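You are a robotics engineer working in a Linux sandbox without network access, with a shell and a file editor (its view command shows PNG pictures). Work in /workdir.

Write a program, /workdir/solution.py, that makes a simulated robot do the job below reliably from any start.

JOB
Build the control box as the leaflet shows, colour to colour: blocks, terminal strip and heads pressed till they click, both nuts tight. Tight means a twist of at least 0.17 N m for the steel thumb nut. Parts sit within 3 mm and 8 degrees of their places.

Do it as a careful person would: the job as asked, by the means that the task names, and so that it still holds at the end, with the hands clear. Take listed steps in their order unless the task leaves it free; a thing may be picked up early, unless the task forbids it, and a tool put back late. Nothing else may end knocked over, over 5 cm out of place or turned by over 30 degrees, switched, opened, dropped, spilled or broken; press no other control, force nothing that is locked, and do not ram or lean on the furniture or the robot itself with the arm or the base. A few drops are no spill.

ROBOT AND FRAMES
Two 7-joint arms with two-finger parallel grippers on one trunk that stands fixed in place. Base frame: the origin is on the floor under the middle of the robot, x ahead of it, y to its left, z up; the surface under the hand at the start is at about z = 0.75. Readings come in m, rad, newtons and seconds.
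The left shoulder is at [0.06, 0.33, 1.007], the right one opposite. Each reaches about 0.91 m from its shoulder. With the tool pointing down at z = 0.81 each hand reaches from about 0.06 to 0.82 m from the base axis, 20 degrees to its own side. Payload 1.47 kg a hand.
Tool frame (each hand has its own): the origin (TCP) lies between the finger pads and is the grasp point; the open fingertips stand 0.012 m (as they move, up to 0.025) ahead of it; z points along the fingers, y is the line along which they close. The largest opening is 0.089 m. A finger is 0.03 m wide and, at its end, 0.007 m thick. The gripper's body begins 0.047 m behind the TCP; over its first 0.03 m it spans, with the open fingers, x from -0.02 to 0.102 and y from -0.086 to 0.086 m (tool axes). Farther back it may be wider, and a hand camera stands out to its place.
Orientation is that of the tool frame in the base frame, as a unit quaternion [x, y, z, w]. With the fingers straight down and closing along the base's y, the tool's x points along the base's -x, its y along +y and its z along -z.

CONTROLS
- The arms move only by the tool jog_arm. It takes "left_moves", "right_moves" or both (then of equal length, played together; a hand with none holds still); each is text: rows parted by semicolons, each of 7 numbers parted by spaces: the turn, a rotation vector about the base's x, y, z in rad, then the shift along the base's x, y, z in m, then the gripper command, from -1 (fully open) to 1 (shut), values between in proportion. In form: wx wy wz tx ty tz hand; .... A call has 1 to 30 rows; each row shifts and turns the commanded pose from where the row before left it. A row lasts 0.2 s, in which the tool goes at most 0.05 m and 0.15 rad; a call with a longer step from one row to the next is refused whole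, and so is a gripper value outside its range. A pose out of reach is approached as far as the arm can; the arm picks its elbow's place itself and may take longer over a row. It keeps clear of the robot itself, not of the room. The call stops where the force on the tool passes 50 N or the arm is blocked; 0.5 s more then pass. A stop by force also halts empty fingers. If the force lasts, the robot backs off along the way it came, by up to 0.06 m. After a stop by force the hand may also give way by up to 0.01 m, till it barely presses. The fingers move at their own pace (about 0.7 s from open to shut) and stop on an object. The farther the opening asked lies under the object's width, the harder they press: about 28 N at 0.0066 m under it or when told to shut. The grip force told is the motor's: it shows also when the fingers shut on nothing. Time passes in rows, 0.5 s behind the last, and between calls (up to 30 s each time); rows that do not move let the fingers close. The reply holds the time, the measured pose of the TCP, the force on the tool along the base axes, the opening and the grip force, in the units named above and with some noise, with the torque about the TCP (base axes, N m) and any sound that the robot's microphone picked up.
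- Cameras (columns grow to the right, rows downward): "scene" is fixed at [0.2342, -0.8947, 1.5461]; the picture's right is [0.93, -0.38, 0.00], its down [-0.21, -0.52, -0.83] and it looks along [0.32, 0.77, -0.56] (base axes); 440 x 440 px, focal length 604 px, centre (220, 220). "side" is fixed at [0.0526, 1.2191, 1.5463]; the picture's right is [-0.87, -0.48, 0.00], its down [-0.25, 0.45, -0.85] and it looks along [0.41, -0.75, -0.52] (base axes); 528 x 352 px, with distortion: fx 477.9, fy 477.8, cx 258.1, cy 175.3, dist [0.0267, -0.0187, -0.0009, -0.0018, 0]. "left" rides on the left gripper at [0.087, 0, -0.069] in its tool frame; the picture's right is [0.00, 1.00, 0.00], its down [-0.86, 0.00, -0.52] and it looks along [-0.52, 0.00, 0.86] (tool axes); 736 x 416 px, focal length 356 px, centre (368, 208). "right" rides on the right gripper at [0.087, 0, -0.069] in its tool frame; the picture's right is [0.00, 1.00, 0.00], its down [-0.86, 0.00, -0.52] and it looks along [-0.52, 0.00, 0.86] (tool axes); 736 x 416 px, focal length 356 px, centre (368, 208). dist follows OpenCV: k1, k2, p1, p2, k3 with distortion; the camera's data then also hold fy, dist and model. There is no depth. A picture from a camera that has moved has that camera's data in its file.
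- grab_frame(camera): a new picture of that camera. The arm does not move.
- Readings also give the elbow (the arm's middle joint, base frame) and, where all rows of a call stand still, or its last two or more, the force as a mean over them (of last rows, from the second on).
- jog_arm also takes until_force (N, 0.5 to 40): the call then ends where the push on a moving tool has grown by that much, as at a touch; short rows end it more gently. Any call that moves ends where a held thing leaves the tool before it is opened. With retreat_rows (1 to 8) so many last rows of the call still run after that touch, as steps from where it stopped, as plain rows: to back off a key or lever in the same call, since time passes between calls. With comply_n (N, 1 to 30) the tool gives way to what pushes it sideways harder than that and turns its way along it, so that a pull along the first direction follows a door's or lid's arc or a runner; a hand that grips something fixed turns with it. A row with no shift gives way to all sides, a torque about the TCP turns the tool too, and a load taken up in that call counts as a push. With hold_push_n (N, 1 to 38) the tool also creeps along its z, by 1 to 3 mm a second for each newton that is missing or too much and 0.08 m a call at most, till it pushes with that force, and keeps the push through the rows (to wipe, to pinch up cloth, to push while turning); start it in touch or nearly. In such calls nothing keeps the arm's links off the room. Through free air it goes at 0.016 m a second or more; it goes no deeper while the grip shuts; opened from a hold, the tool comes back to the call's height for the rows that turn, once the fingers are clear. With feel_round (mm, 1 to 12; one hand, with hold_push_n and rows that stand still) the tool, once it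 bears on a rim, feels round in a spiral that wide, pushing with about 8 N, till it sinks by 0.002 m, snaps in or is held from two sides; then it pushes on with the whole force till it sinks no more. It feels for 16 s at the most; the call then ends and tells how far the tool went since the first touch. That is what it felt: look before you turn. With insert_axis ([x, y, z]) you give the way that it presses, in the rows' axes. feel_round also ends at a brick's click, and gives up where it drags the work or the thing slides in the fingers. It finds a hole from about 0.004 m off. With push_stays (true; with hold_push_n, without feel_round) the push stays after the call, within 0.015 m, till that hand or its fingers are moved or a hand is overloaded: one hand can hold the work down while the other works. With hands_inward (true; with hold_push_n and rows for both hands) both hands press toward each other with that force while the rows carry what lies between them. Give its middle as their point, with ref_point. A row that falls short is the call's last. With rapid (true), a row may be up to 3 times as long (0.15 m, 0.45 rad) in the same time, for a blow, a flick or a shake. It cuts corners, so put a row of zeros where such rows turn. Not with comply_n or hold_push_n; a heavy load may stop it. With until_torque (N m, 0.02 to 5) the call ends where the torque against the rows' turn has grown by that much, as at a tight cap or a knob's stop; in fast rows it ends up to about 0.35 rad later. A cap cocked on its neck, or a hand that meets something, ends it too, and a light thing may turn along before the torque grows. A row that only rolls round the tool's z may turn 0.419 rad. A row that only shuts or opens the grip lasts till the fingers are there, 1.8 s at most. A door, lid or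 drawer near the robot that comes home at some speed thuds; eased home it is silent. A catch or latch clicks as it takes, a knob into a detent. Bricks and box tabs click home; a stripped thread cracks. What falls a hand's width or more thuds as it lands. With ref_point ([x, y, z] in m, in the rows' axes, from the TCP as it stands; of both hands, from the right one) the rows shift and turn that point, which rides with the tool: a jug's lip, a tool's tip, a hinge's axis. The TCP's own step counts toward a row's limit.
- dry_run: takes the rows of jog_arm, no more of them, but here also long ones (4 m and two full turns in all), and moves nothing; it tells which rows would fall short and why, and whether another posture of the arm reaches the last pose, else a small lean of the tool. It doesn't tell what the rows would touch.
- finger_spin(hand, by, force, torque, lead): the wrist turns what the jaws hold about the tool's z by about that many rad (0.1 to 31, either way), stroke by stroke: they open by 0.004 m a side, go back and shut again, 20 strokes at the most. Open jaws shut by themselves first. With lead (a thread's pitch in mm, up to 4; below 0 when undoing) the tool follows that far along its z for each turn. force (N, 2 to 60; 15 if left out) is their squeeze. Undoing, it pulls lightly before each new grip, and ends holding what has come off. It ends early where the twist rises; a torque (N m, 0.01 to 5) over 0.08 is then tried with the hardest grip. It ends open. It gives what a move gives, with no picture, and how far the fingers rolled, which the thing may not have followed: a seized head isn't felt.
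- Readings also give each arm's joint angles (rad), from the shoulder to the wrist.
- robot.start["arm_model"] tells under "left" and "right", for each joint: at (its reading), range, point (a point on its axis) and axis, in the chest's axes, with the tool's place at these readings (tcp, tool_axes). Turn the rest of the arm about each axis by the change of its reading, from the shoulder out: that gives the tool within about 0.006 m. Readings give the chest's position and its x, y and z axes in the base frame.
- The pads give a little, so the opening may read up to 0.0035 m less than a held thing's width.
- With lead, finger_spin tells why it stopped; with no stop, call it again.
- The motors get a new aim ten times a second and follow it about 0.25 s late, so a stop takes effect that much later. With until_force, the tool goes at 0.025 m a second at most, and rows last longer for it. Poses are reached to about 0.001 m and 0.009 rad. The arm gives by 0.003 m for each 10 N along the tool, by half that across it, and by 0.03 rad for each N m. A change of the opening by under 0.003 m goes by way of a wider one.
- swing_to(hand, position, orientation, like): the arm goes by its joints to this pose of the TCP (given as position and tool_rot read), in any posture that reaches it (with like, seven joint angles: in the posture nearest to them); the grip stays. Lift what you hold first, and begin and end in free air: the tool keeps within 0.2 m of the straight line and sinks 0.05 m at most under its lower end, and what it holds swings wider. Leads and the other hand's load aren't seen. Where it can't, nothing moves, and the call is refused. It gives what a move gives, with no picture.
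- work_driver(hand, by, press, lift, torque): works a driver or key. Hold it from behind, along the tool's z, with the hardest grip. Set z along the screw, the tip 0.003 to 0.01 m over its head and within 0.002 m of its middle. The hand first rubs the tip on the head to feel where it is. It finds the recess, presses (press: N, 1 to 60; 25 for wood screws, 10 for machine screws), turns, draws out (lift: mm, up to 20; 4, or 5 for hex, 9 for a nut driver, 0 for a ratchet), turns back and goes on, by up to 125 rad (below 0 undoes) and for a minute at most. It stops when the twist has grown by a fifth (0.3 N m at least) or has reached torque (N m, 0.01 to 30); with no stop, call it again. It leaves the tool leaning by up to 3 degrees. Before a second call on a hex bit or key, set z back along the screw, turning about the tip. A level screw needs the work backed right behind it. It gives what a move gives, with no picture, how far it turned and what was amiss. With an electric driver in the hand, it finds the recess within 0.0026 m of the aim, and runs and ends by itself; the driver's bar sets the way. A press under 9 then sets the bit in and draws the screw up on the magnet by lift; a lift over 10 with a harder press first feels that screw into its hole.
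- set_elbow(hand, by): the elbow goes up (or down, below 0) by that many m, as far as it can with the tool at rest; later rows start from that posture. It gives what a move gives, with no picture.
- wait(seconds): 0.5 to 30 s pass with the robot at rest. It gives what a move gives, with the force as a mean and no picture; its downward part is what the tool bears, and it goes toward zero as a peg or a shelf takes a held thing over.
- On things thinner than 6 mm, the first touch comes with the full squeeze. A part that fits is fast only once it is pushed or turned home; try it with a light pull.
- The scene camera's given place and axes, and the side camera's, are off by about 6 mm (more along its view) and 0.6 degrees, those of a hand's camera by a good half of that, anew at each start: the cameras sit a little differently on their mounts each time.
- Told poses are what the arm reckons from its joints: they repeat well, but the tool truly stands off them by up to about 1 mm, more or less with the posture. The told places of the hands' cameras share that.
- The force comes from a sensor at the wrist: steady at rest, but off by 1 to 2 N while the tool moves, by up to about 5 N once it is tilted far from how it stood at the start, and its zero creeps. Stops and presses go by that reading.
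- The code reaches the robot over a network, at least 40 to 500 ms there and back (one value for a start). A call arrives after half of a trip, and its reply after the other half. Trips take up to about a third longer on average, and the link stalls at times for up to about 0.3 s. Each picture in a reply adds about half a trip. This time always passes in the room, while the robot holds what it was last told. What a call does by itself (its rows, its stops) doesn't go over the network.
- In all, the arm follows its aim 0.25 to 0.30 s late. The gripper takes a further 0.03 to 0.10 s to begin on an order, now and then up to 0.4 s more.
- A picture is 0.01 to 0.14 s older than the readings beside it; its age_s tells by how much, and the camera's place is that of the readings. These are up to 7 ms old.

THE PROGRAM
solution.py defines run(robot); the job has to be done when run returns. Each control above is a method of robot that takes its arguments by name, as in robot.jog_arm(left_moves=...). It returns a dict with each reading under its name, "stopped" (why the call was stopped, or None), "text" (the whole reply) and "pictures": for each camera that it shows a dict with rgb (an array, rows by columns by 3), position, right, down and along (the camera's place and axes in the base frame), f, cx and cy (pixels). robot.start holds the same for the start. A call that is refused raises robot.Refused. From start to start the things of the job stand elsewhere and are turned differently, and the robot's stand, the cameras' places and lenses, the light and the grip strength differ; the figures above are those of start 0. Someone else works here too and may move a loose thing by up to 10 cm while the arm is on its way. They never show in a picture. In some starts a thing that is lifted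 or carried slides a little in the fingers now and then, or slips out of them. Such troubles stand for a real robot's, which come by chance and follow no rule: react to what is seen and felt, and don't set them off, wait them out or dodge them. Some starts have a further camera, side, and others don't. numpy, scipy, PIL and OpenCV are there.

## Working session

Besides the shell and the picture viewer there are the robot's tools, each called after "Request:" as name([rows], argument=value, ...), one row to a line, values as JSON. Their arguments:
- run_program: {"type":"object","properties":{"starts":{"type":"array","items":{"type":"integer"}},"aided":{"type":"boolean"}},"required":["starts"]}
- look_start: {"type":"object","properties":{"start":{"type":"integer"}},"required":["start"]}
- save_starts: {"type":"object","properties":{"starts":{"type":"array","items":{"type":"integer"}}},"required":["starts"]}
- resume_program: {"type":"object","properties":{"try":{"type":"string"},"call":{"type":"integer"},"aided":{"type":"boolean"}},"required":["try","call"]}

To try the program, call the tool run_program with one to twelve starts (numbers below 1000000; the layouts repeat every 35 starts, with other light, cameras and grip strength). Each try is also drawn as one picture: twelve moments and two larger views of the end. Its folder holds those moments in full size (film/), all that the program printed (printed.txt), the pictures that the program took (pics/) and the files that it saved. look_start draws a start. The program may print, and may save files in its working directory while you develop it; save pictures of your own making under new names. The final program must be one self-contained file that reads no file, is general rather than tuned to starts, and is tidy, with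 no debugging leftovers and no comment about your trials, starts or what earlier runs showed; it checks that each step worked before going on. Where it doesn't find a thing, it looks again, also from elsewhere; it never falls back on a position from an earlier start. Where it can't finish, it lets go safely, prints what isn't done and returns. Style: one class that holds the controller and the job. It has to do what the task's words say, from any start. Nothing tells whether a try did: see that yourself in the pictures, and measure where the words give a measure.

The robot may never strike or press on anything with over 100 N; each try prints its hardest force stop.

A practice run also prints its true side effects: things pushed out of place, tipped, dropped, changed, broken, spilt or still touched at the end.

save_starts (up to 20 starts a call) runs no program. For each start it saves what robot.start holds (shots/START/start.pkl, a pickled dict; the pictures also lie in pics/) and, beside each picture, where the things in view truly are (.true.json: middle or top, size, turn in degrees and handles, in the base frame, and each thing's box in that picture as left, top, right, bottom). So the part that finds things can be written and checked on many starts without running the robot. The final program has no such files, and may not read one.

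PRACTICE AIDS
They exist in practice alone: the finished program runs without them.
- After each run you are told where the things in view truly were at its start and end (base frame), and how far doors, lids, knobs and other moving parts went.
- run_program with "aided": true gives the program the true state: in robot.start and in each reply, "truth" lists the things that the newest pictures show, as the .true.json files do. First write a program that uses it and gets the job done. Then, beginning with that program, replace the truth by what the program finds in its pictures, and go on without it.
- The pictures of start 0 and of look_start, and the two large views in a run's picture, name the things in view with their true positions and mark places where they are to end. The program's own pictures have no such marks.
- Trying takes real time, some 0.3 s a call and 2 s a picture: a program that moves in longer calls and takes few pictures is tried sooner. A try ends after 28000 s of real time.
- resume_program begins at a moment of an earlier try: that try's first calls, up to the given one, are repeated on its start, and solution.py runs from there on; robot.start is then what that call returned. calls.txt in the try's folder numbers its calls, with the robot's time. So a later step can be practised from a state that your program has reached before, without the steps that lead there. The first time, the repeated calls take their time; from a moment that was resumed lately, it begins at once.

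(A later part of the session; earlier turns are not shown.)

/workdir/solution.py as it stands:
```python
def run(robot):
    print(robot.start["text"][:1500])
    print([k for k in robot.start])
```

```bash
cd /workdir && cp dev/solution_049.py solution.py && cat mk.sh && cat dev/wrap.py && wc -l src/*.py
```

```text
#!/bin/bash
# mk.sh [final | DROP probability] : build solution.py (with the dev logging wrapper unless 'final')
cd /workdir; cat src/*.py > solution.py; [ "$1" = final ] || sed "s/^DROP = 0.0/DROP = ${1:-0.0}/" dev/wrap.py >> solution.py; python -m py_compile solution.py; wc -l solution.py


# ================= development wrapper =================
import pickle as _pk, time as _time, traceback as _tb, os as _os
np.set_printoptions(precision=4, suppress=True, linewidth=200)
def L(*a): open('log.txt', 'a').write(' '.join(map(str, a)) + '\n')
_KINDS = {k.name: k for k in [BASE] + [k for k, _ in STEPS]}
def _P(p): return '(%.4f %.4f %.4f y%.1f t%.1f)' % (*p[:3, 3], np.degrees(heading(p)), np.degrees(tilt(p)))
class _Robot:
    def __init__(s, r, n=0): s.r, s.start, s.Refused, s.n, s.b = r, r.start, r.Refused, n, None
    def __getattr__(s, name):
        def call(**k):
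            s.n += 1; h = s.b.hand; r = _inject(s, k) if name == 'jog_arm' else getattr(s.r, name)(**k)
            _moves(s, r)
            if name == 'wait' and k['seconds'] > .6: L('      #%d twist' % s.n, r[h + '_torque'][2], r[h + '_finger_force'])
            if name == 'grab_frame':
                c = dict(r['pictures'][k['camera']]); c['rgb'] = cv2.imencode('.png', c['rgb'])[1]
                _pk.dump(dict(cam=c, hand=h, read={a: v for a, v in s.b.reading.items() if a not in ('pictures', 'text', 'truth')}, truth=r.get('truth'), state=_state(s.b)), open('v%04d_look.pkl' % s.n, 'wb'))
                L('    #%d look' % s.n, _held_truth(s.b, r))
            elif name != 'wait':
                st = (r['stopped'] or '').replace("the force on the tool changed by as much as was asked; the commanded pose now lies on the row's line, as far along as the tool got", 'TOUCH')
                ex = {a: v for a, v in r.items() if not (a.startswith(('left', 'right', 'chest', 'stopped')) or a in ('text', 'truth', 'pictures', 't'))}
                L('      #%d' % s.n, name[:5], h[0], k.get('until_force', ''), 't', r['t'], r[h + '_position'], 'F', r[h + '_ft_force'], 'gap', r[h + '_finger_gap'], 'q', ' '.join('%.1f' % q for q in r[h + '_joint angles']), st, ex or '')
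            return r
        return call
_TN = {'base':'control box base','cover':'control box cover','red block':'contact block','green block':'contact block','blue block':'contact block','thumb nut':'steel thumb nut','collar':'button collar','mushroom head':'stop mushroom','start head':'start button head'}
_TRUTH = []
def _err(kind, pose, frame=np.eye(4)):
    mid = carry(pose, (0, 0, kind.high[2] / 2))
    c = [t for t in _TRUTH if t['name'] == _TN.get(kind.name, kind.name)]
    if not c: return ''
    t = min(c, key=lambda t: np.linalg.norm(t['centre'] - mid))
    return 'ERR %s tilt %s' % (((mid - t['centre']) @ frame[:3, :3] * 1000).round(1), t['tilt'])
def _held_truth(b, r):
    _TRUTH[:] = r.get('truth') or []
    return 'held ' + _err(b.held.kind, b.tool @ b.grip, level(b.tool, 0)) if b.held else ''
_SEEN = {}
def _moves(s, r):
    for name in {t['name'] for t in r.get('truth') or []}:
        now = [t for t in r['truth'] if t['name'] == name]; old = _SEEN.setdefault(name, [])
        for t in now:
            c = np.array(t['centre'])
            if all(np.linalg.norm(c - o) > .004 for o in old):
                if s.n > 56 and not DROP and not (s.b.held and _TN.get(s.b.held.kind.name, s.b.held.kind.name) == name and r[s.b.hand + '_finger_gap'] > .009): L('  * #%d moved' % s.n, name.split()[-1], t['centre'], 'y%d t%d' % (t.get('yaw', 0), t.get('tilt', 0)))
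                old.append(c)
def _idx(l, x): return next((i for i, t in enumerate(l) if t is x), None)
def _state(b):
    d = {k: v for k, v in vars(b).items() if k not in ('robot', 'reading', 'things', 'anchor', 'held', 'last_view')}
    d.update(things=[{**vars(t), 'kind': t.kind.name, 'step': _idx([s for _, s in STEPS], t.seat)} for t in b.things], anchor=_idx(b.things, b.anchor), held=_idx(b.things, b.held))
    return d
def _restore(b, d):
    vars(b).update(d); b.things = [Record(**{**t, 'kind': _KINDS[t['kind']], 'seat': t['seat'] if t['step'] is None else STEPS[t['step']][1]}) for t in d['things']]
    b.anchor = None if d['anchor'] is None else b.things[d['anchor']]; b.held = None if d['held'] is None else b.things[d['held']]
def _trace(name, before=None, after=None):
    f = getattr(BoxBuilder, name)
    def g(s, *a, **k):
        if before: L(before(s, *a))
        try: r = f(s, *a, **k)
        except Exception as e:
            if not getattr(e, 'told', 0): L('!! SETBACK #%d in' % s.robot.n, name, repr(e)); e.told = 1
            raise
        if after: L(after(s, r, *a))
        return r
    setattr(BoxBuilder, name, g)
_fit_pose = fit_pose
def fit_pose(view, kind, guess, *a, **k):
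    import sys
    r = _fit_pose(view, kind, guess, *a, **k); who = sys._getframe(1).f_code.co_name
    if who in ('insert', 'confirm', 'found_seated') or a[1:] and a[1] is SEATED or who == 'fit' and a[1] is GRIPPED or who == 'locate' and (apart(guess, view.tool) < .03 + kind.high[0] or r.seen > 40 and r.support < .5):
        L('    ~', who, kind.name, 'sup %.2f n %d' % (r.support, r.seen), _P(r.pose), 'd', (step_between(guess, r.pose) * 1000).round(1), _err(kind, r.pose, level(view.tool, 0)))
    return r
_trace('take_stock', after=lambda s, r: 'STOCK ' + '; '.join('%s %.2f %s' % (t.kind.name, t.score, t.pose[:2, 3].round(3)) for t in s.things))
_trace('fit_part', lambda s, k, seat: '== %s x%.0f  #%d t %.0f cpu %.0f' % (k.name, seat[0, 3] * 1000, s.robot.n, s.reading['t'], _time.process_time()))
_trace('pick', lambda s, p: '  pick %s %s %s cost %.2f lean %.2f open %.0f w %.0f -> %s' % (p.thing.kind.name, p.hand, _P(p.thing.pose), p.cost, lean_of(p.thing.pose @ p.hold), p.opening * 1000, p.width * 1000, ''))
_trace('put_down', lambda s, *a: '  put_down')
_trace('search', lambda s, t: '  search ' + t.kind.name + _P(t.pose), lambda s, r, t: '  found ' + _P(t.pose))
for _n in ('insert', 'place_base', 'persist', 'park'): _trace(_n)
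_mg = BoxBuilder.measure_grip
def _measure_grip(s, view):
    g = view.tool @ s.grip; ok = _mg(s, view); p = view.tool @ s.grip
    d = step_between(g, p)
    if abs(d[3:]).max() > .001: L('  * grip', s.held.kind.name[-5:], (d[3:] @ level(view.tool, 0)[:3, :3] * 1000).round(1), 't%.0f' % np.degrees(tilt(p)), _err(s.held.kind, p, level(view.tool, 0)))
    return ok
BoxBuilder.measure_grip = _measure_grip
DROP = 0.0
_INJ = Record(left=None, rng=None, count={})
def _inject(s, k):
    key = s.b.hand + '_moves'; rows = k[key].split(';')
    if _INJ.left is None or not s.b.held or 'until_force' in k: return s.r.jog_arm(**k)
    if _INJ.left >= len(rows): _INJ.left -= len(rows); return s.r.jog_arm(**k)
    at, _INJ.left = _INJ.left, None
    rows = (rows + ['0 0 0 0 0 0 1'] * 3)[:min(at + 3, 30)]
    rows = [r if i < at else r.rsplit(' ', 1)[0] + ' %.3f' % max(-1, 1 - 2 * (s.b.gap + .012) / OPEN) for i, r in enumerate(rows)]
    s.r.jog_arm(**{key: ';'.join(rows)}); s.n += 2
    s.r.jog_arm(**{key: ';'.join(['0 0 0 0 0 0.02 ' + rows[-1].split()[-1]] * 2)})
    L('  * INJECT', s.b.held.kind.name)
    return s.r.jog_arm(**{key: '0 0 0 0 0 0 1;0 0 0 0 0 0 1'})
_ins = BoxBuilder.insert
def _insert(s, seat):
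    _INJ.rng = _INJ.rng or np.random.default_rng(int(list(s.robot.start['pictures'].values())[0]['rgb'].sum()) + int(DROP * 1000))
    _INJ.count[id(seat)] = _INJ.count.get(id(seat), 0) + 1
    if _INJ.count[id(seat)] == 1 and _INJ.rng.random() < DROP * (.4 if s.held.kind is COVER else 1):
        goal = s.release_pose(s.seat_goals(s.held.kind, seat)) @ inverse(s.grip)
        _INJ.left = int(_INJ.rng.integers(1, len(between(s.hand, s.tool, goal)) + 9))
    try: return _ins(s, seat)
    finally: _INJ.left = None
BoxBuilder.insert = _insert
_per = BoxBuilder.persist
STOP = 99
def _persist(s, step, *a):
    global STOP
    STOP -= bool(a)
    if STOP < 0: raise LookupError('dev stop')
    try: return _per(s, step, *a)
    except (RuntimeError, LookupError):
        if not DROP or not a or a[0] is COVER: raise
        L('!! SETBACK #0 GAVE UP on', a[0].name)
        t = max((t for t in s.things if t.kind is a[0] and t.seat is None), key=lambda t: t.lost + (not s.lies_flat(t)) + tilt(t.pose))
        if s.held: s.let_go()
        t.seat, t.lost = a[1], False; s.things = [t for t in s.things if not t.lost]
BoxBuilder.persist = _persist
_fa = fit_anyhow
def fit_anyhow(scenes, kind, line, seats):
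    r = _fa(scenes, kind, line, seats)
    L('  * exam', kind.name[-6:], '%.2f' % r.support, *(['t%.0f' % np.degrees(tilt(r.pose)), _err(kind, r.pose)] if r.support else []))
    _pk.dump((kind.name, line), open('x%04d.pkl' % _B[0].robot.n, 'wb'))
    return r
_B = []
RESUME = None
def run(robot):
    r = _Robot(robot); b = r.b = BoxBuilder(r); _B.append(b)
    if RESUME:
        d = _pk.loads(RESUME[1]); r.n = RESUME[0]; _restore(b, d); b.take_stock = b.look; b.place_base = lambda: True
        _s = _state
        globals()['_state'] = lambda b: {k: v for k, v in _s(b).items() if not callable(v)}
    try: b.build()
    except Exception: L(_tb.format_exc()); raise
    L('END t', b.reading['t'], 'cpu', _time.process_time())
  155 src/a_geom.py
  120 src/b_parts.py
  156 src/c_vision.py
  318 src/d_find.py
  208 src/e_room.py
  854 src/f_job.py
 1811 total
```

```bash
cd /workdir && sed -n 1,420p src/f_job.py
```

```text
# ---------------------------------------------------------------- the job

SURVEYS = [[(x, 0.45) for x in (0.36, 0.49, 0.62, 0.75)] + [(x, 0.15) for x in (0.75, 0.62, 0.49, 0.36)],
           [(x, y) for y in (0.55, 0.3, 0.05) for x in (0.32, 0.45, 0.58, 0.71)]]
SURVEY_GAPS = (0.045, 0.015, 0.089, 0.005, 0.075, 0.01, 0.06, 0.025)
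NUDGES = MM * np.array([(0, 0), (0, 0), (1.3, 0), (-1.3, 0), (0, 1.3), (0, -1.3), (2.5, 0), (-2.5, 0)])
SEEN_WELL = 0.55
RELEASE = 7 * MM
QUARTER, DEAD_END = 5, 40           # the costs of a quarter turn still to be made, and of having no way on
NUT_WIDTH = 2 * NUT.high[0]
NUT_LEAD = MM / (2 * np.pi)         # for each radian
SPIN = 0.8                          # a stroke that keeps wide open jaws clear of the necks
TWISTS = (0.27, 0.24, 0.21, 0.19)   # each is over the 0.17 N m asked for; a weak grip slips at the first ones
SPARE_STROKES = 2                   # they make up for the noise of the torque reading


class BoxBuilder:
    """Works with one hand at a time. A step that goes wrong raises RuntimeError and is tried again."""

    def __init__(self, robot):
        self.robot = robot
        self.reading = robot.start
        self.hand = HANDS[0]
        self.openings = dict.fromkeys(HANDS, OPEN)
        self.mounts = dict.fromkeys(HANDS, CAMERA)
        self.dazzled = dict.fromkeys(HANDS, False)
        self.things = []
        self.mat = self.furniture = self.last_view = None
        self.anchor = None              # the part by which the box is seen: the base, later the cover
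        self.held = self.grip = None    # the part in the fingers, and its pose in the tool's frame
        self.misses = []                # tool poses at which a grasp has failed
        self.clicked = False
        self.forethought = 0

    # ------------------------------------------------------------ state

    @property
    def tool(self):
        pose = shift(*self.reading[f"{self.hand}_position"])
        pose[:3, :3] = Rotation.from_quat(self.reading[f"{self.hand}_tool_rot"]).as_matrix()
        return pose

    @property
    def gap(self):
        return self.reading[f"{self.hand}_finger_gap"]

    @property
    def joints(self):
        return self.reading[f"{self.hand}_joint angles"]

    @property
    def wound(self):
        """The wrist's last joint, counted in the sense in which a nut goes down."""
        return -SIDES[self.hand] * self.joints[6]

    @property
    def box(self):
        return self.anchor.pose @ inverse(self.anchor.seat)

    def standing(self, but=None):
        return [thing for thing in self.things if thing is not but and thing is not self.held and not thing.lost]

    def open_steps(self):
        return [(kind, seat) for kind, seat in STEPS if not any(thing.seat is seat for thing in self.things)]

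    def lies_flat(self, thing):
        """Whether a part rests squarely on the bench, or on its seat."""
        floor = TABLE + (0 if thing.seat is None else thing.seat[2, 3])
        return abs(thing.pose[2, :3]).max() > 0.996 and abs(bottom_of(thing.kind, thing.pose) - floor) < 0.004

    def bodies(self, view, but):
        """What may hide a part in a view."""
        bodies = [(thing.kind.mesh, thing.pose) for thing in self.standing(but) if apart(thing.pose, view.tool) < 0.35]
        return bodies + ([(self.held.kind.mesh, view.tool @ self.grip)] if self.held and self.held is not but else [])

    def set_pose(self, thing, pose):
        thing.pose, thing.lost = pose, False
        if thing is self.anchor:
            box = self.box
            for other in self.things:
                if other.seat is not None:
                    other.pose = box @ other.seat

    # ------------------------------------------------------------ moving

    def jog(self, poses, **options):
        """Plays one row for each tool pose, and tells why it stopped early, if it did."""
        command = np.clip(1 - 2 * self.openings[self.hand] / OPEN, -1, 1)
        rows = [" ".join(f"{value:.5f}" for value in (*step_between(a, b), command))
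                for a, b in zip([self.tool] + poses, poses)]
        gap = self.gap
        for first in range(0, len(rows), 30):
            self.reading = self.robot.jog_arm(**{f"{self.hand}_moves": ";".join(rows[first:first + 30])}, **options)
            self.clicked |= "snap" in self.reading.get("heard", "")
            if self.held and self.gap < min(gap - 0.003, 0.009):
                self.held.lost = True
                name, self.held = self.held.kind.name, None
                raise RuntimeError(f"the {name} slipped out of the fingers")
            if self.reading["stopped"]:
                break
        return self.reading["stopped"]

    def follow(self, poses):
        stopped = self.jog(poses + poses[-1:])
        if stopped:
            raise RuntimeError(stopped)

    def move(self, goal):
        self.follow(between(self.hand, self.tool, goal))

    def lower(self, goal, force, step=2 * MM):
        """Goes straight to the goal, or till it meets that force; tells whether it did meet it."""
        way = step_between(self.tool, goal)
        rows = int(min(np.linalg.norm(way[3:]) / step, 28)) + 1
        return bool(self.jog([stepped(self.tool, way * (row + 1) / rows) for row in range(rows)], until_force=force))

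    def close_in(self, goal):
        """Comes to just over the goal in steps, each of which makes up for the joints' play in the last."""
        for height in (0.008, 0.005, 0.003):
            self.move(raised(goal, height))
            if height < 0.008 and apart(self.tool @ self.grip, goal @ self.grip) < 0.3 * MM:
                break

    def wiggle(self):
        """Circles a little under a light push, so that a part slips off a chamfer."""
        circle = [shift(1.2 * MM * np.cos(angle), 1.2 * MM * np.sin(angle), -0.35 * MM * angle) @ self.tool
                  for angle in np.arange(1, 13) * np.pi / 4]
        self.jog(circle + [raised(self.tool, -3.5 * MM)], until_force=12)

    def set_fingers(self, opening):
        self.openings[self.hand] = opening
        self.jog([self.tool] * 2)

    def let_go(self):
        self.set_pose(self.held, self.tool @ self.grip)
        self.held = None
        self.set_fingers(min(self.gap + RELEASE, OPEN))

    def overhead(self, tool):
        """The tool pose, raised till the hand and its load pass over all that is near or may be moved near."""
        gap = max(self.gap, self.openings[self.hand])
        lowest, span = underside(tool, gap).min(), 0.17
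        if self.held:
            lowest = min(lowest, bottom_of(self.held.kind, tool @ self.grip))
            span = max(span, self.held.kind.high[0] + 0.11)
        others = [thing for thing in self.things if thing is not self.held]
        points = np.concatenate([carry(thing.pose, thing.kind.cloud) for thing in others])
        near = np.linalg.norm(points[:, :2] - tool[:2, 3], axis=1) < span
        tool = raised(tool, max(0, points[near, 2].max(initial=TABLE + 0.04) + 0.015 - lowest))
        return drawn_in(self.hand, tool, 2 * MM - reach_left(self.hand, tool))

    def room_for(self, tool):
        """How far the hand and its load stay from the furniture at a tool pose."""
        points = self.furniture[np.linalg.norm(self.furniture - tool[:3, 3], axis=1) < 0.35]
        room = clearances(self.hand, tool, max(self.gap, self.openings[self.hand]), points).min(initial=1)
        if self.held:
            outside = abs(carry(inverse(tool @ self.grip), points)) - self.held.kind.high
            room = min(room, outside.max(1).min(initial=1))
        return room

    def travel(self, goal):
        """Goes up, across and round the furniture to a pose over the goal."""
        ends = self.overhead(self.tool), self.overhead(goal)
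        enough = min(0.03, *map(self.room_for, ends)) - 3 * MM
        routes = []
        for by in (0, 0.06, 0.12, 0.2, 0.3):
            corners = [self.tool, drawn_in(self.hand, self.tool, by), drawn_in(self.hand, goal, by), goal]
            route = [ends[0]] + [self.overhead(pose) for pose in through(self.hand, corners)]
            unreachable = sum(reach_left(self.hand, pose) < 0 for pose in route)
            routes.append((min(enough, *map(self.room_for, route)) - 0.01 * unreachable, route))
            if routes[-1][0] >= enough:
                break
        route = max(routes, key=lambda item: item[0])[1]
        self.follow(through(self.hand, [self.tool] + route))

    def swing(self, outward, distance=0.45):
        """Takes the plain elbow-up posture, high over the bench."""
        position = SHOULDERS[self.hand] + [distance * np.cos(outward), distance * np.sin(outward), 0.07]
        goal = tool_at(position, outward)
        if self.furniture is None:
            self.move(raised(self.tool, max(0, position[2] - self.tool[2, 3])))
        else:
            self.travel(goal)
        self.reading = self.robot.swing_to(hand=self.hand, position=position.tolist(),
                                           orientation=Rotation.from_matrix(goal[:3, :3]).as_quat().tolist(),
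                                           like=[float(-SIDES[self.hand] * outward), 0, 0, 1.8, 0, 1.4, 0])

    def park(self):
        self.swing(0.9 * SIDES[self.hand])

    def reluctance(self, hand):
        """The cost of using a hand: a little for a change of hands, more for an overexposed camera."""
        return 0.1 * (hand != self.hand) + 1.0 * self.dazzled[hand]

    def use(self, hand):
        if hand != self.hand:
            self.park()
            self.hand = hand
        elif abs(self.joints[2]) > 1.1:
            self.swing(bearing(hand, self.tool[:3, 3]), 0.52)

    # ------------------------------------------------------------ looking

    def look(self):
        self.reading = self.robot.wait(seconds=0.5)
        picture = self.robot.grab_frame(camera=self.hand)["pictures"][self.hand]
        self.last_view = make_view(picture, self.tool[:3, 3], self.gap, self.mounts[self.hand])
        return self.last_view

    def survey(self, places):
        """Pictures straight down on the whole bench; they also tell how the cameras sit, and how well they see."""
        views = []
        for self.hand in HANDS:
            own = []
            for index, (x, y) in enumerate(places):
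                self.openings[self.hand] = SURVEY_GAPS[index % len(SURVEY_GAPS)]
                self.move(tool_at((x, y * SIDES[self.hand], TABLE + 0.33), 0, 0.54))
                own.append(self.look())
            self.mounts[self.hand] = fit_mount(own)
            self.dazzled[self.hand] = np.median([view.glare for view in own]) > 0.25
            for view in own:
                view.pose = view.tool @ self.mounts[self.hand]
            self.park()
            views += own
        return views

    def take_stock(self):
        for self.hand in HANDS:
            self.park()
        views = []
        for places in SURVEYS:
            views += self.survey(places)
            self.things = find_kit(views)
            if len(self.things) == len(STEPS) + 1:
                break
        self.anchor = next((thing for thing in self.things if thing.kind is BASE), None)
        if not self.anchor:
            raise RuntimeError("the base is nowhere to be seen")
        self.anchor.seat = np.eye(4)
        self.mat = mat_cells(views, self.things)
        self.furniture = furniture_cloud(self.mat)

    def strays(self, view, thing, within):
        """Sightings of a part's kind, standing as it did, on the mat where no other part is known to be."""
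        others = [other for other in self.standing(thing) if other.seat is None or thing is not self.anchor]
        on_mat, height = CELLS[self.mat][:, :2], 0 if thing.seat is None else thing.seat[2, 3]
        return [fit for fit in sightings(view, thing.kind, [(o.kind.mesh, o.pose) for o in others], TABLE + height)
                if apart(fit.pose, thing.pose) < within and not any(overlapping(fit, other) for other in others)
                and abs(on_mat - fit.pose[:2, 3]).max(1).min() < CELL]

    def locate(self, view, thing):
        """Measures a part where it was, else looks for it nearby; tells whether it was seen."""
        if self.seats_entered(thing) and self.found_seated(lenient(view), thing):
            return True
        height = TABLE + (0 if thing.seat is None else thing.seat[2, 3])
        plain = tilt(thing.pose) < 0.08 and abs(thing.pose[2, 3] - height) < 0.004
        where = level(thing.pose, height) if plain else thing.pose, self.bodies(view, thing)
        fit = fit_pose(view, thing.kind, *where)
        if 0.3 < fit.support < 0.7 and apart(fit.pose, thing.pose) < 0.004:
            fit.support = max(fit.support, 0.9 * fit_pose(lenient(view), thing.kind, *where).support)
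        if fit.support < 0.7 and plain:
            moved = [other for other in self.strays(view, thing, 0.16) if other.seen > 30]
            fit = max([fit] + [other for other in moved if other.support > 0.62], key=lambda fit: fit.support)
        seen = fit.support > SEEN_WELL and fit.seen > 20
        if seen:
            self.set_pose(thing, fit.pose)
        return seen

    def check_surroundings(self, view, target):
        """Measures a part and its neighbours; tells whether that part is still where it was."""
        before = target and target.pose
        if target and not self.locate(view, target):
            self.search(target)
            return False
        for thing in self.standing(target):
            if (thing.seat is None or thing is self.anchor) and apart(thing.pose, view.tool) < 0.25:
                self.locate(view, thing)
        return not target or apart(target.pose, before) < 0.007 and abs(target.pose - before).max() < 0.1

    def view_point(self, point, distance, earlier=()):
        """Takes a picture of a point with either hand: in plain sight, and from another side than the earlier ones."""
        def cost(option):
            hand, tool = option
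            camera = (tool @ CAMERA)[:3, 3]
            if effort(hand, tool) == np.inf or clearances(hand, tool, OPEN, around).min() < 0.025:
                return np.inf
            sight = unit(camera - point)
            along = (around - point) @ sight
            hidden = (np.linalg.norm(around - point - np.outer(along, sight), axis=1) < 0.01) & (along > 0)
            alike = max([sight @ unit(view.pose[:3, 3] - point) for view in earlier] + [0.7])
            return 0.3 * effort(hand, tool) + 5 * self.reluctance(hand) + 1.0 * hidden.any() + 8 * alike

        around = np.concatenate([self.furniture] + [carry(thing.pose, thing.kind.cloud) for thing in self.standing()])
        tools = [tool_at((0, 0, 0), yaw, lean)
                 for yaw in np.arange(12) * np.pi / 6 for lean in (-0.2, 0, 0.3, 0.54, 0.8, 1.1)]
        options = [(hand, shift(*point - carry(tool @ CAMERA, UP * (distance + extra))) @ tool)
                   for hand in HANDS for tool in tools for extra in (0, 0.07)]
        hand, tool = min(options, key=cost)
        if cost((hand, tool)) == np.inf:
            return []
        self.use(hand)
        self.move(self.overhead(self.tool))
        self.openings[hand] = OPEN
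        self.travel(tool)
        return [self.look()]

    def examine(self, thing, view, patch):
        """Looks closely at a patch from three sides; tells whether it is the part."""
        line = np.array([on_level(view, middle_of(patch.outline), z) for z in TABLE + np.arange(0.005, 0.11, 0.01)])
        views = []
        for _ in range(3):
            views += self.view_point(patch.spot, 0.19 + 1.2 * thing.kind.high[0], views)
        others = [(other.kind.mesh, other.pose) for other in self.standing(thing)]
        seats = [raised(self.box @ seat, kind.short / 2) for kind, seat in self.open_steps() if kind is thing.kind]
        fit = fit_anyhow([(view, others) for view in (views + [view])[:3]], thing.kind, line, seats)
        if fit.support > SEEN_WELL:
            self.set_pose(thing, fit.pose)
        return fit.support > SEEN_WELL

    def leads(self, view, thing, dismissed):
        """The patches in a view that may be a lost part: over the mat, and not yet examined twice in vain."""
        others, on_mat = [(other.kind.mesh, other.pose) for other in self.standing(thing)], CELLS[self.mat]
        return [patch for patch in odd_patches(view, thing.kind, others)
                if abs(on_mat - patch.spot)[:, :2].max(1).min() < CELL
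                and sum(np.linalg.norm(patch.spot - spot) < 0.02 for spot in dismissed) < 2]

    def found_seated(self, view, thing):
        """Tells whether a loose part shows in one of its seats, which may hide most of it."""
        fits = [fit_pose(view, kind, raised(self.box @ seat, height), self.bodies(view, thing), SEATED, (6, 3, 2))
                for kind, seat in self.open_steps()[:3] if kind is thing.kind for height in (0, 3 * MM, 6 * MM)]
        fits = [fit for fit in fits if fit.support > 0.62 and fit.seen > 20]
        if fits:
            self.set_pose(thing, max(fits, key=lambda fit: fit.support).pose)
        return bool(fits)

    def search(self, thing):
        """Looks from several places, near ones first, for a part that was moved or has fallen."""
        thing.lost, dismissed = True, []
        here, there = self.tool[:2, 3], thing.pose[:2, 3]
        spots = list(np.linspace(here, there, int(apart(self.tool, thing.pose) / 0.12) + 1))
        spots += [spot + offset for spot in (here, there) for offset in ((-0.12, 0), (0, 0.14), (0.12, 0), (0, -0.14))]
        spots += [(x + 0.05, y * SIDES[hand]) for hand in HANDS for x, y in SURVEYS[1] if not self.held]
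        for x, y in spots:
            goal = tool_at((np.clip(x - 0.03, 0.28, 0.75), y, TABLE + 0.22), 0, 0.45)
            if not self.held:
                near = [hand for hand in HANDS if reach_left(hand, goal) > -0.08] or HANDS
                self.use(min(near, key=lambda hand: 2 * self.reluctance(hand) - reach_left(hand, goal)))
            self.move(self.overhead(raised(self.tool, max(0, TABLE + 0.18 - self.tool[2, 3]))))
            self.openings[self.hand] = 0 if self.held else OPEN
            self.travel(goal if self.room_for(goal) > 0.02 else raised(goal, 0.11))
            view = self.look()
            if self.held:
                fit = max(self.strays(view, thing, 0.3), key=lambda fit: fit.support, default=None)
                if fit and fit.support > 0.65:
                    return self.set_pose(thing, fit.pose)
                continue
            self.check_surroundings(view, None)
            if self.found_seated(view, thing):
                return None
            for lead in self.leads(view, thing, dismissed)[:2]:
                if self.examine(thing, view, lead):
                    return None
                dismissed.append(lead.spot)
        raise LookupError(f"the {thing.kind.name} is nowhere to be seen")

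    def measure_grip(self, view):
        """Measures how the held part sits: as it was gripped, or slid along the pads; tells whether it could."""
        def fit(sunk, swung, spread):
            guess = raised(pads @ turn(y=swung) @ inverse(pads) @ expected, -sunk * MM)
            return fit_pose(lenient(view), kind, guess, others, spread, (10, 5, 3, 2), level(pads, 0)[:3, :3])

        def merit(option):
            shading = likeness(view, [(kind.mesh, option.pose), view.fingers] + others, window)[1]
            slid = apart(option.pose, expected) + abs(option.pose - expected)[2, 3]
            swung = tilt(inverse(expected) @ option.pose)
            return option.support + shading - 28 * slid - 0.5 * swung + 0.08 * (option is best and in_place)

        kind, others, expected = self.held.kind, self.bodies(view, self.held), view.tool @ self.grip
        pads = view.tool @ shift(z=tip_of(self.gap) - 7 * MM)
        window = window_round(view, kind, carry(expected, UP * kind.high[2] / 2))
        best = fit(0, 0, GRIPPED)
        in_place = apart(best.pose, expected) < 1.2 * MM
        if not in_place or best.support < 0.78:
            slides = product((0, 3, 7, -3, -7), (0, 0.15, -0.15, 0.3, -0.3))
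            best = max([best] + [fit(sunk, swung, SLID) for sunk, swung in slides], key=merit)
        if best.support > 0.4:
            self.grip = inverse(view.tool) @ best.pose
        return best.support > 0.4

    def look_at_load(self):
        view = self.look()
        if not self.measure_grip(view):
            raise RuntimeError(f"the {self.held.kind.name} does not sit as it was gripped")
        return view

    def vantage(self, tool, seat):
        """A pose near the tool pose from which the held part leaves enough of the box in sight."""
        def cost(pose):
            if effort(self.hand, pose) == np.inf or self.room_for(pose) < 0.008:
                return np.inf
            view = Record(**{**vars(self.last_view), "tool": pose, "pose": pose @ self.mounts[self.hand]})
            bodies = [(self.anchor.kind.mesh, self.anchor.pose), (finger_mesh(self.gap), pose)]
            far_end = carry(self.box @ seat, (self.held.kind.high[0], 0, 0))
            return doubt(view, bodies + self.bodies(view, self.anchor), far_end) + 0.002 * apart(pose, tool)

        offsets = (0, 0), (-0.04, 0), (-0.09, 0), (0, 0.04), (0, -0.04), (0, 0.08), (0, -0.08)
        return min((self.overhead(shift(*(tool[:2, :2] @ offset)) @ tool) for offset in offsets), key=cost)

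    # ------------------------------------------------------------ planning

    def hindrance(self, hand, tool, gap, thing, slack=0.0):
        """The cost of what crowds the hand at a pose, and a loose part that is in its way, if any."""
        if min(underside(tool, gap)[1:].min() - TABLE - 0.004, reach_left(hand, raised(tool, 0.06))) + slack < 0:
            return np.inf, None
        points = self.furniture[np.linalg.norm(self.furniture - tool[:3, 3], axis=1) < 0.35]
        room = clearances(hand, tool, gap, points).min(initial=1) + slack
        cost, blocker = np.inf if room < 0.006 else 2 * max(0, 1 - room / 0.03), None
        for other in self.standing(thing):
```

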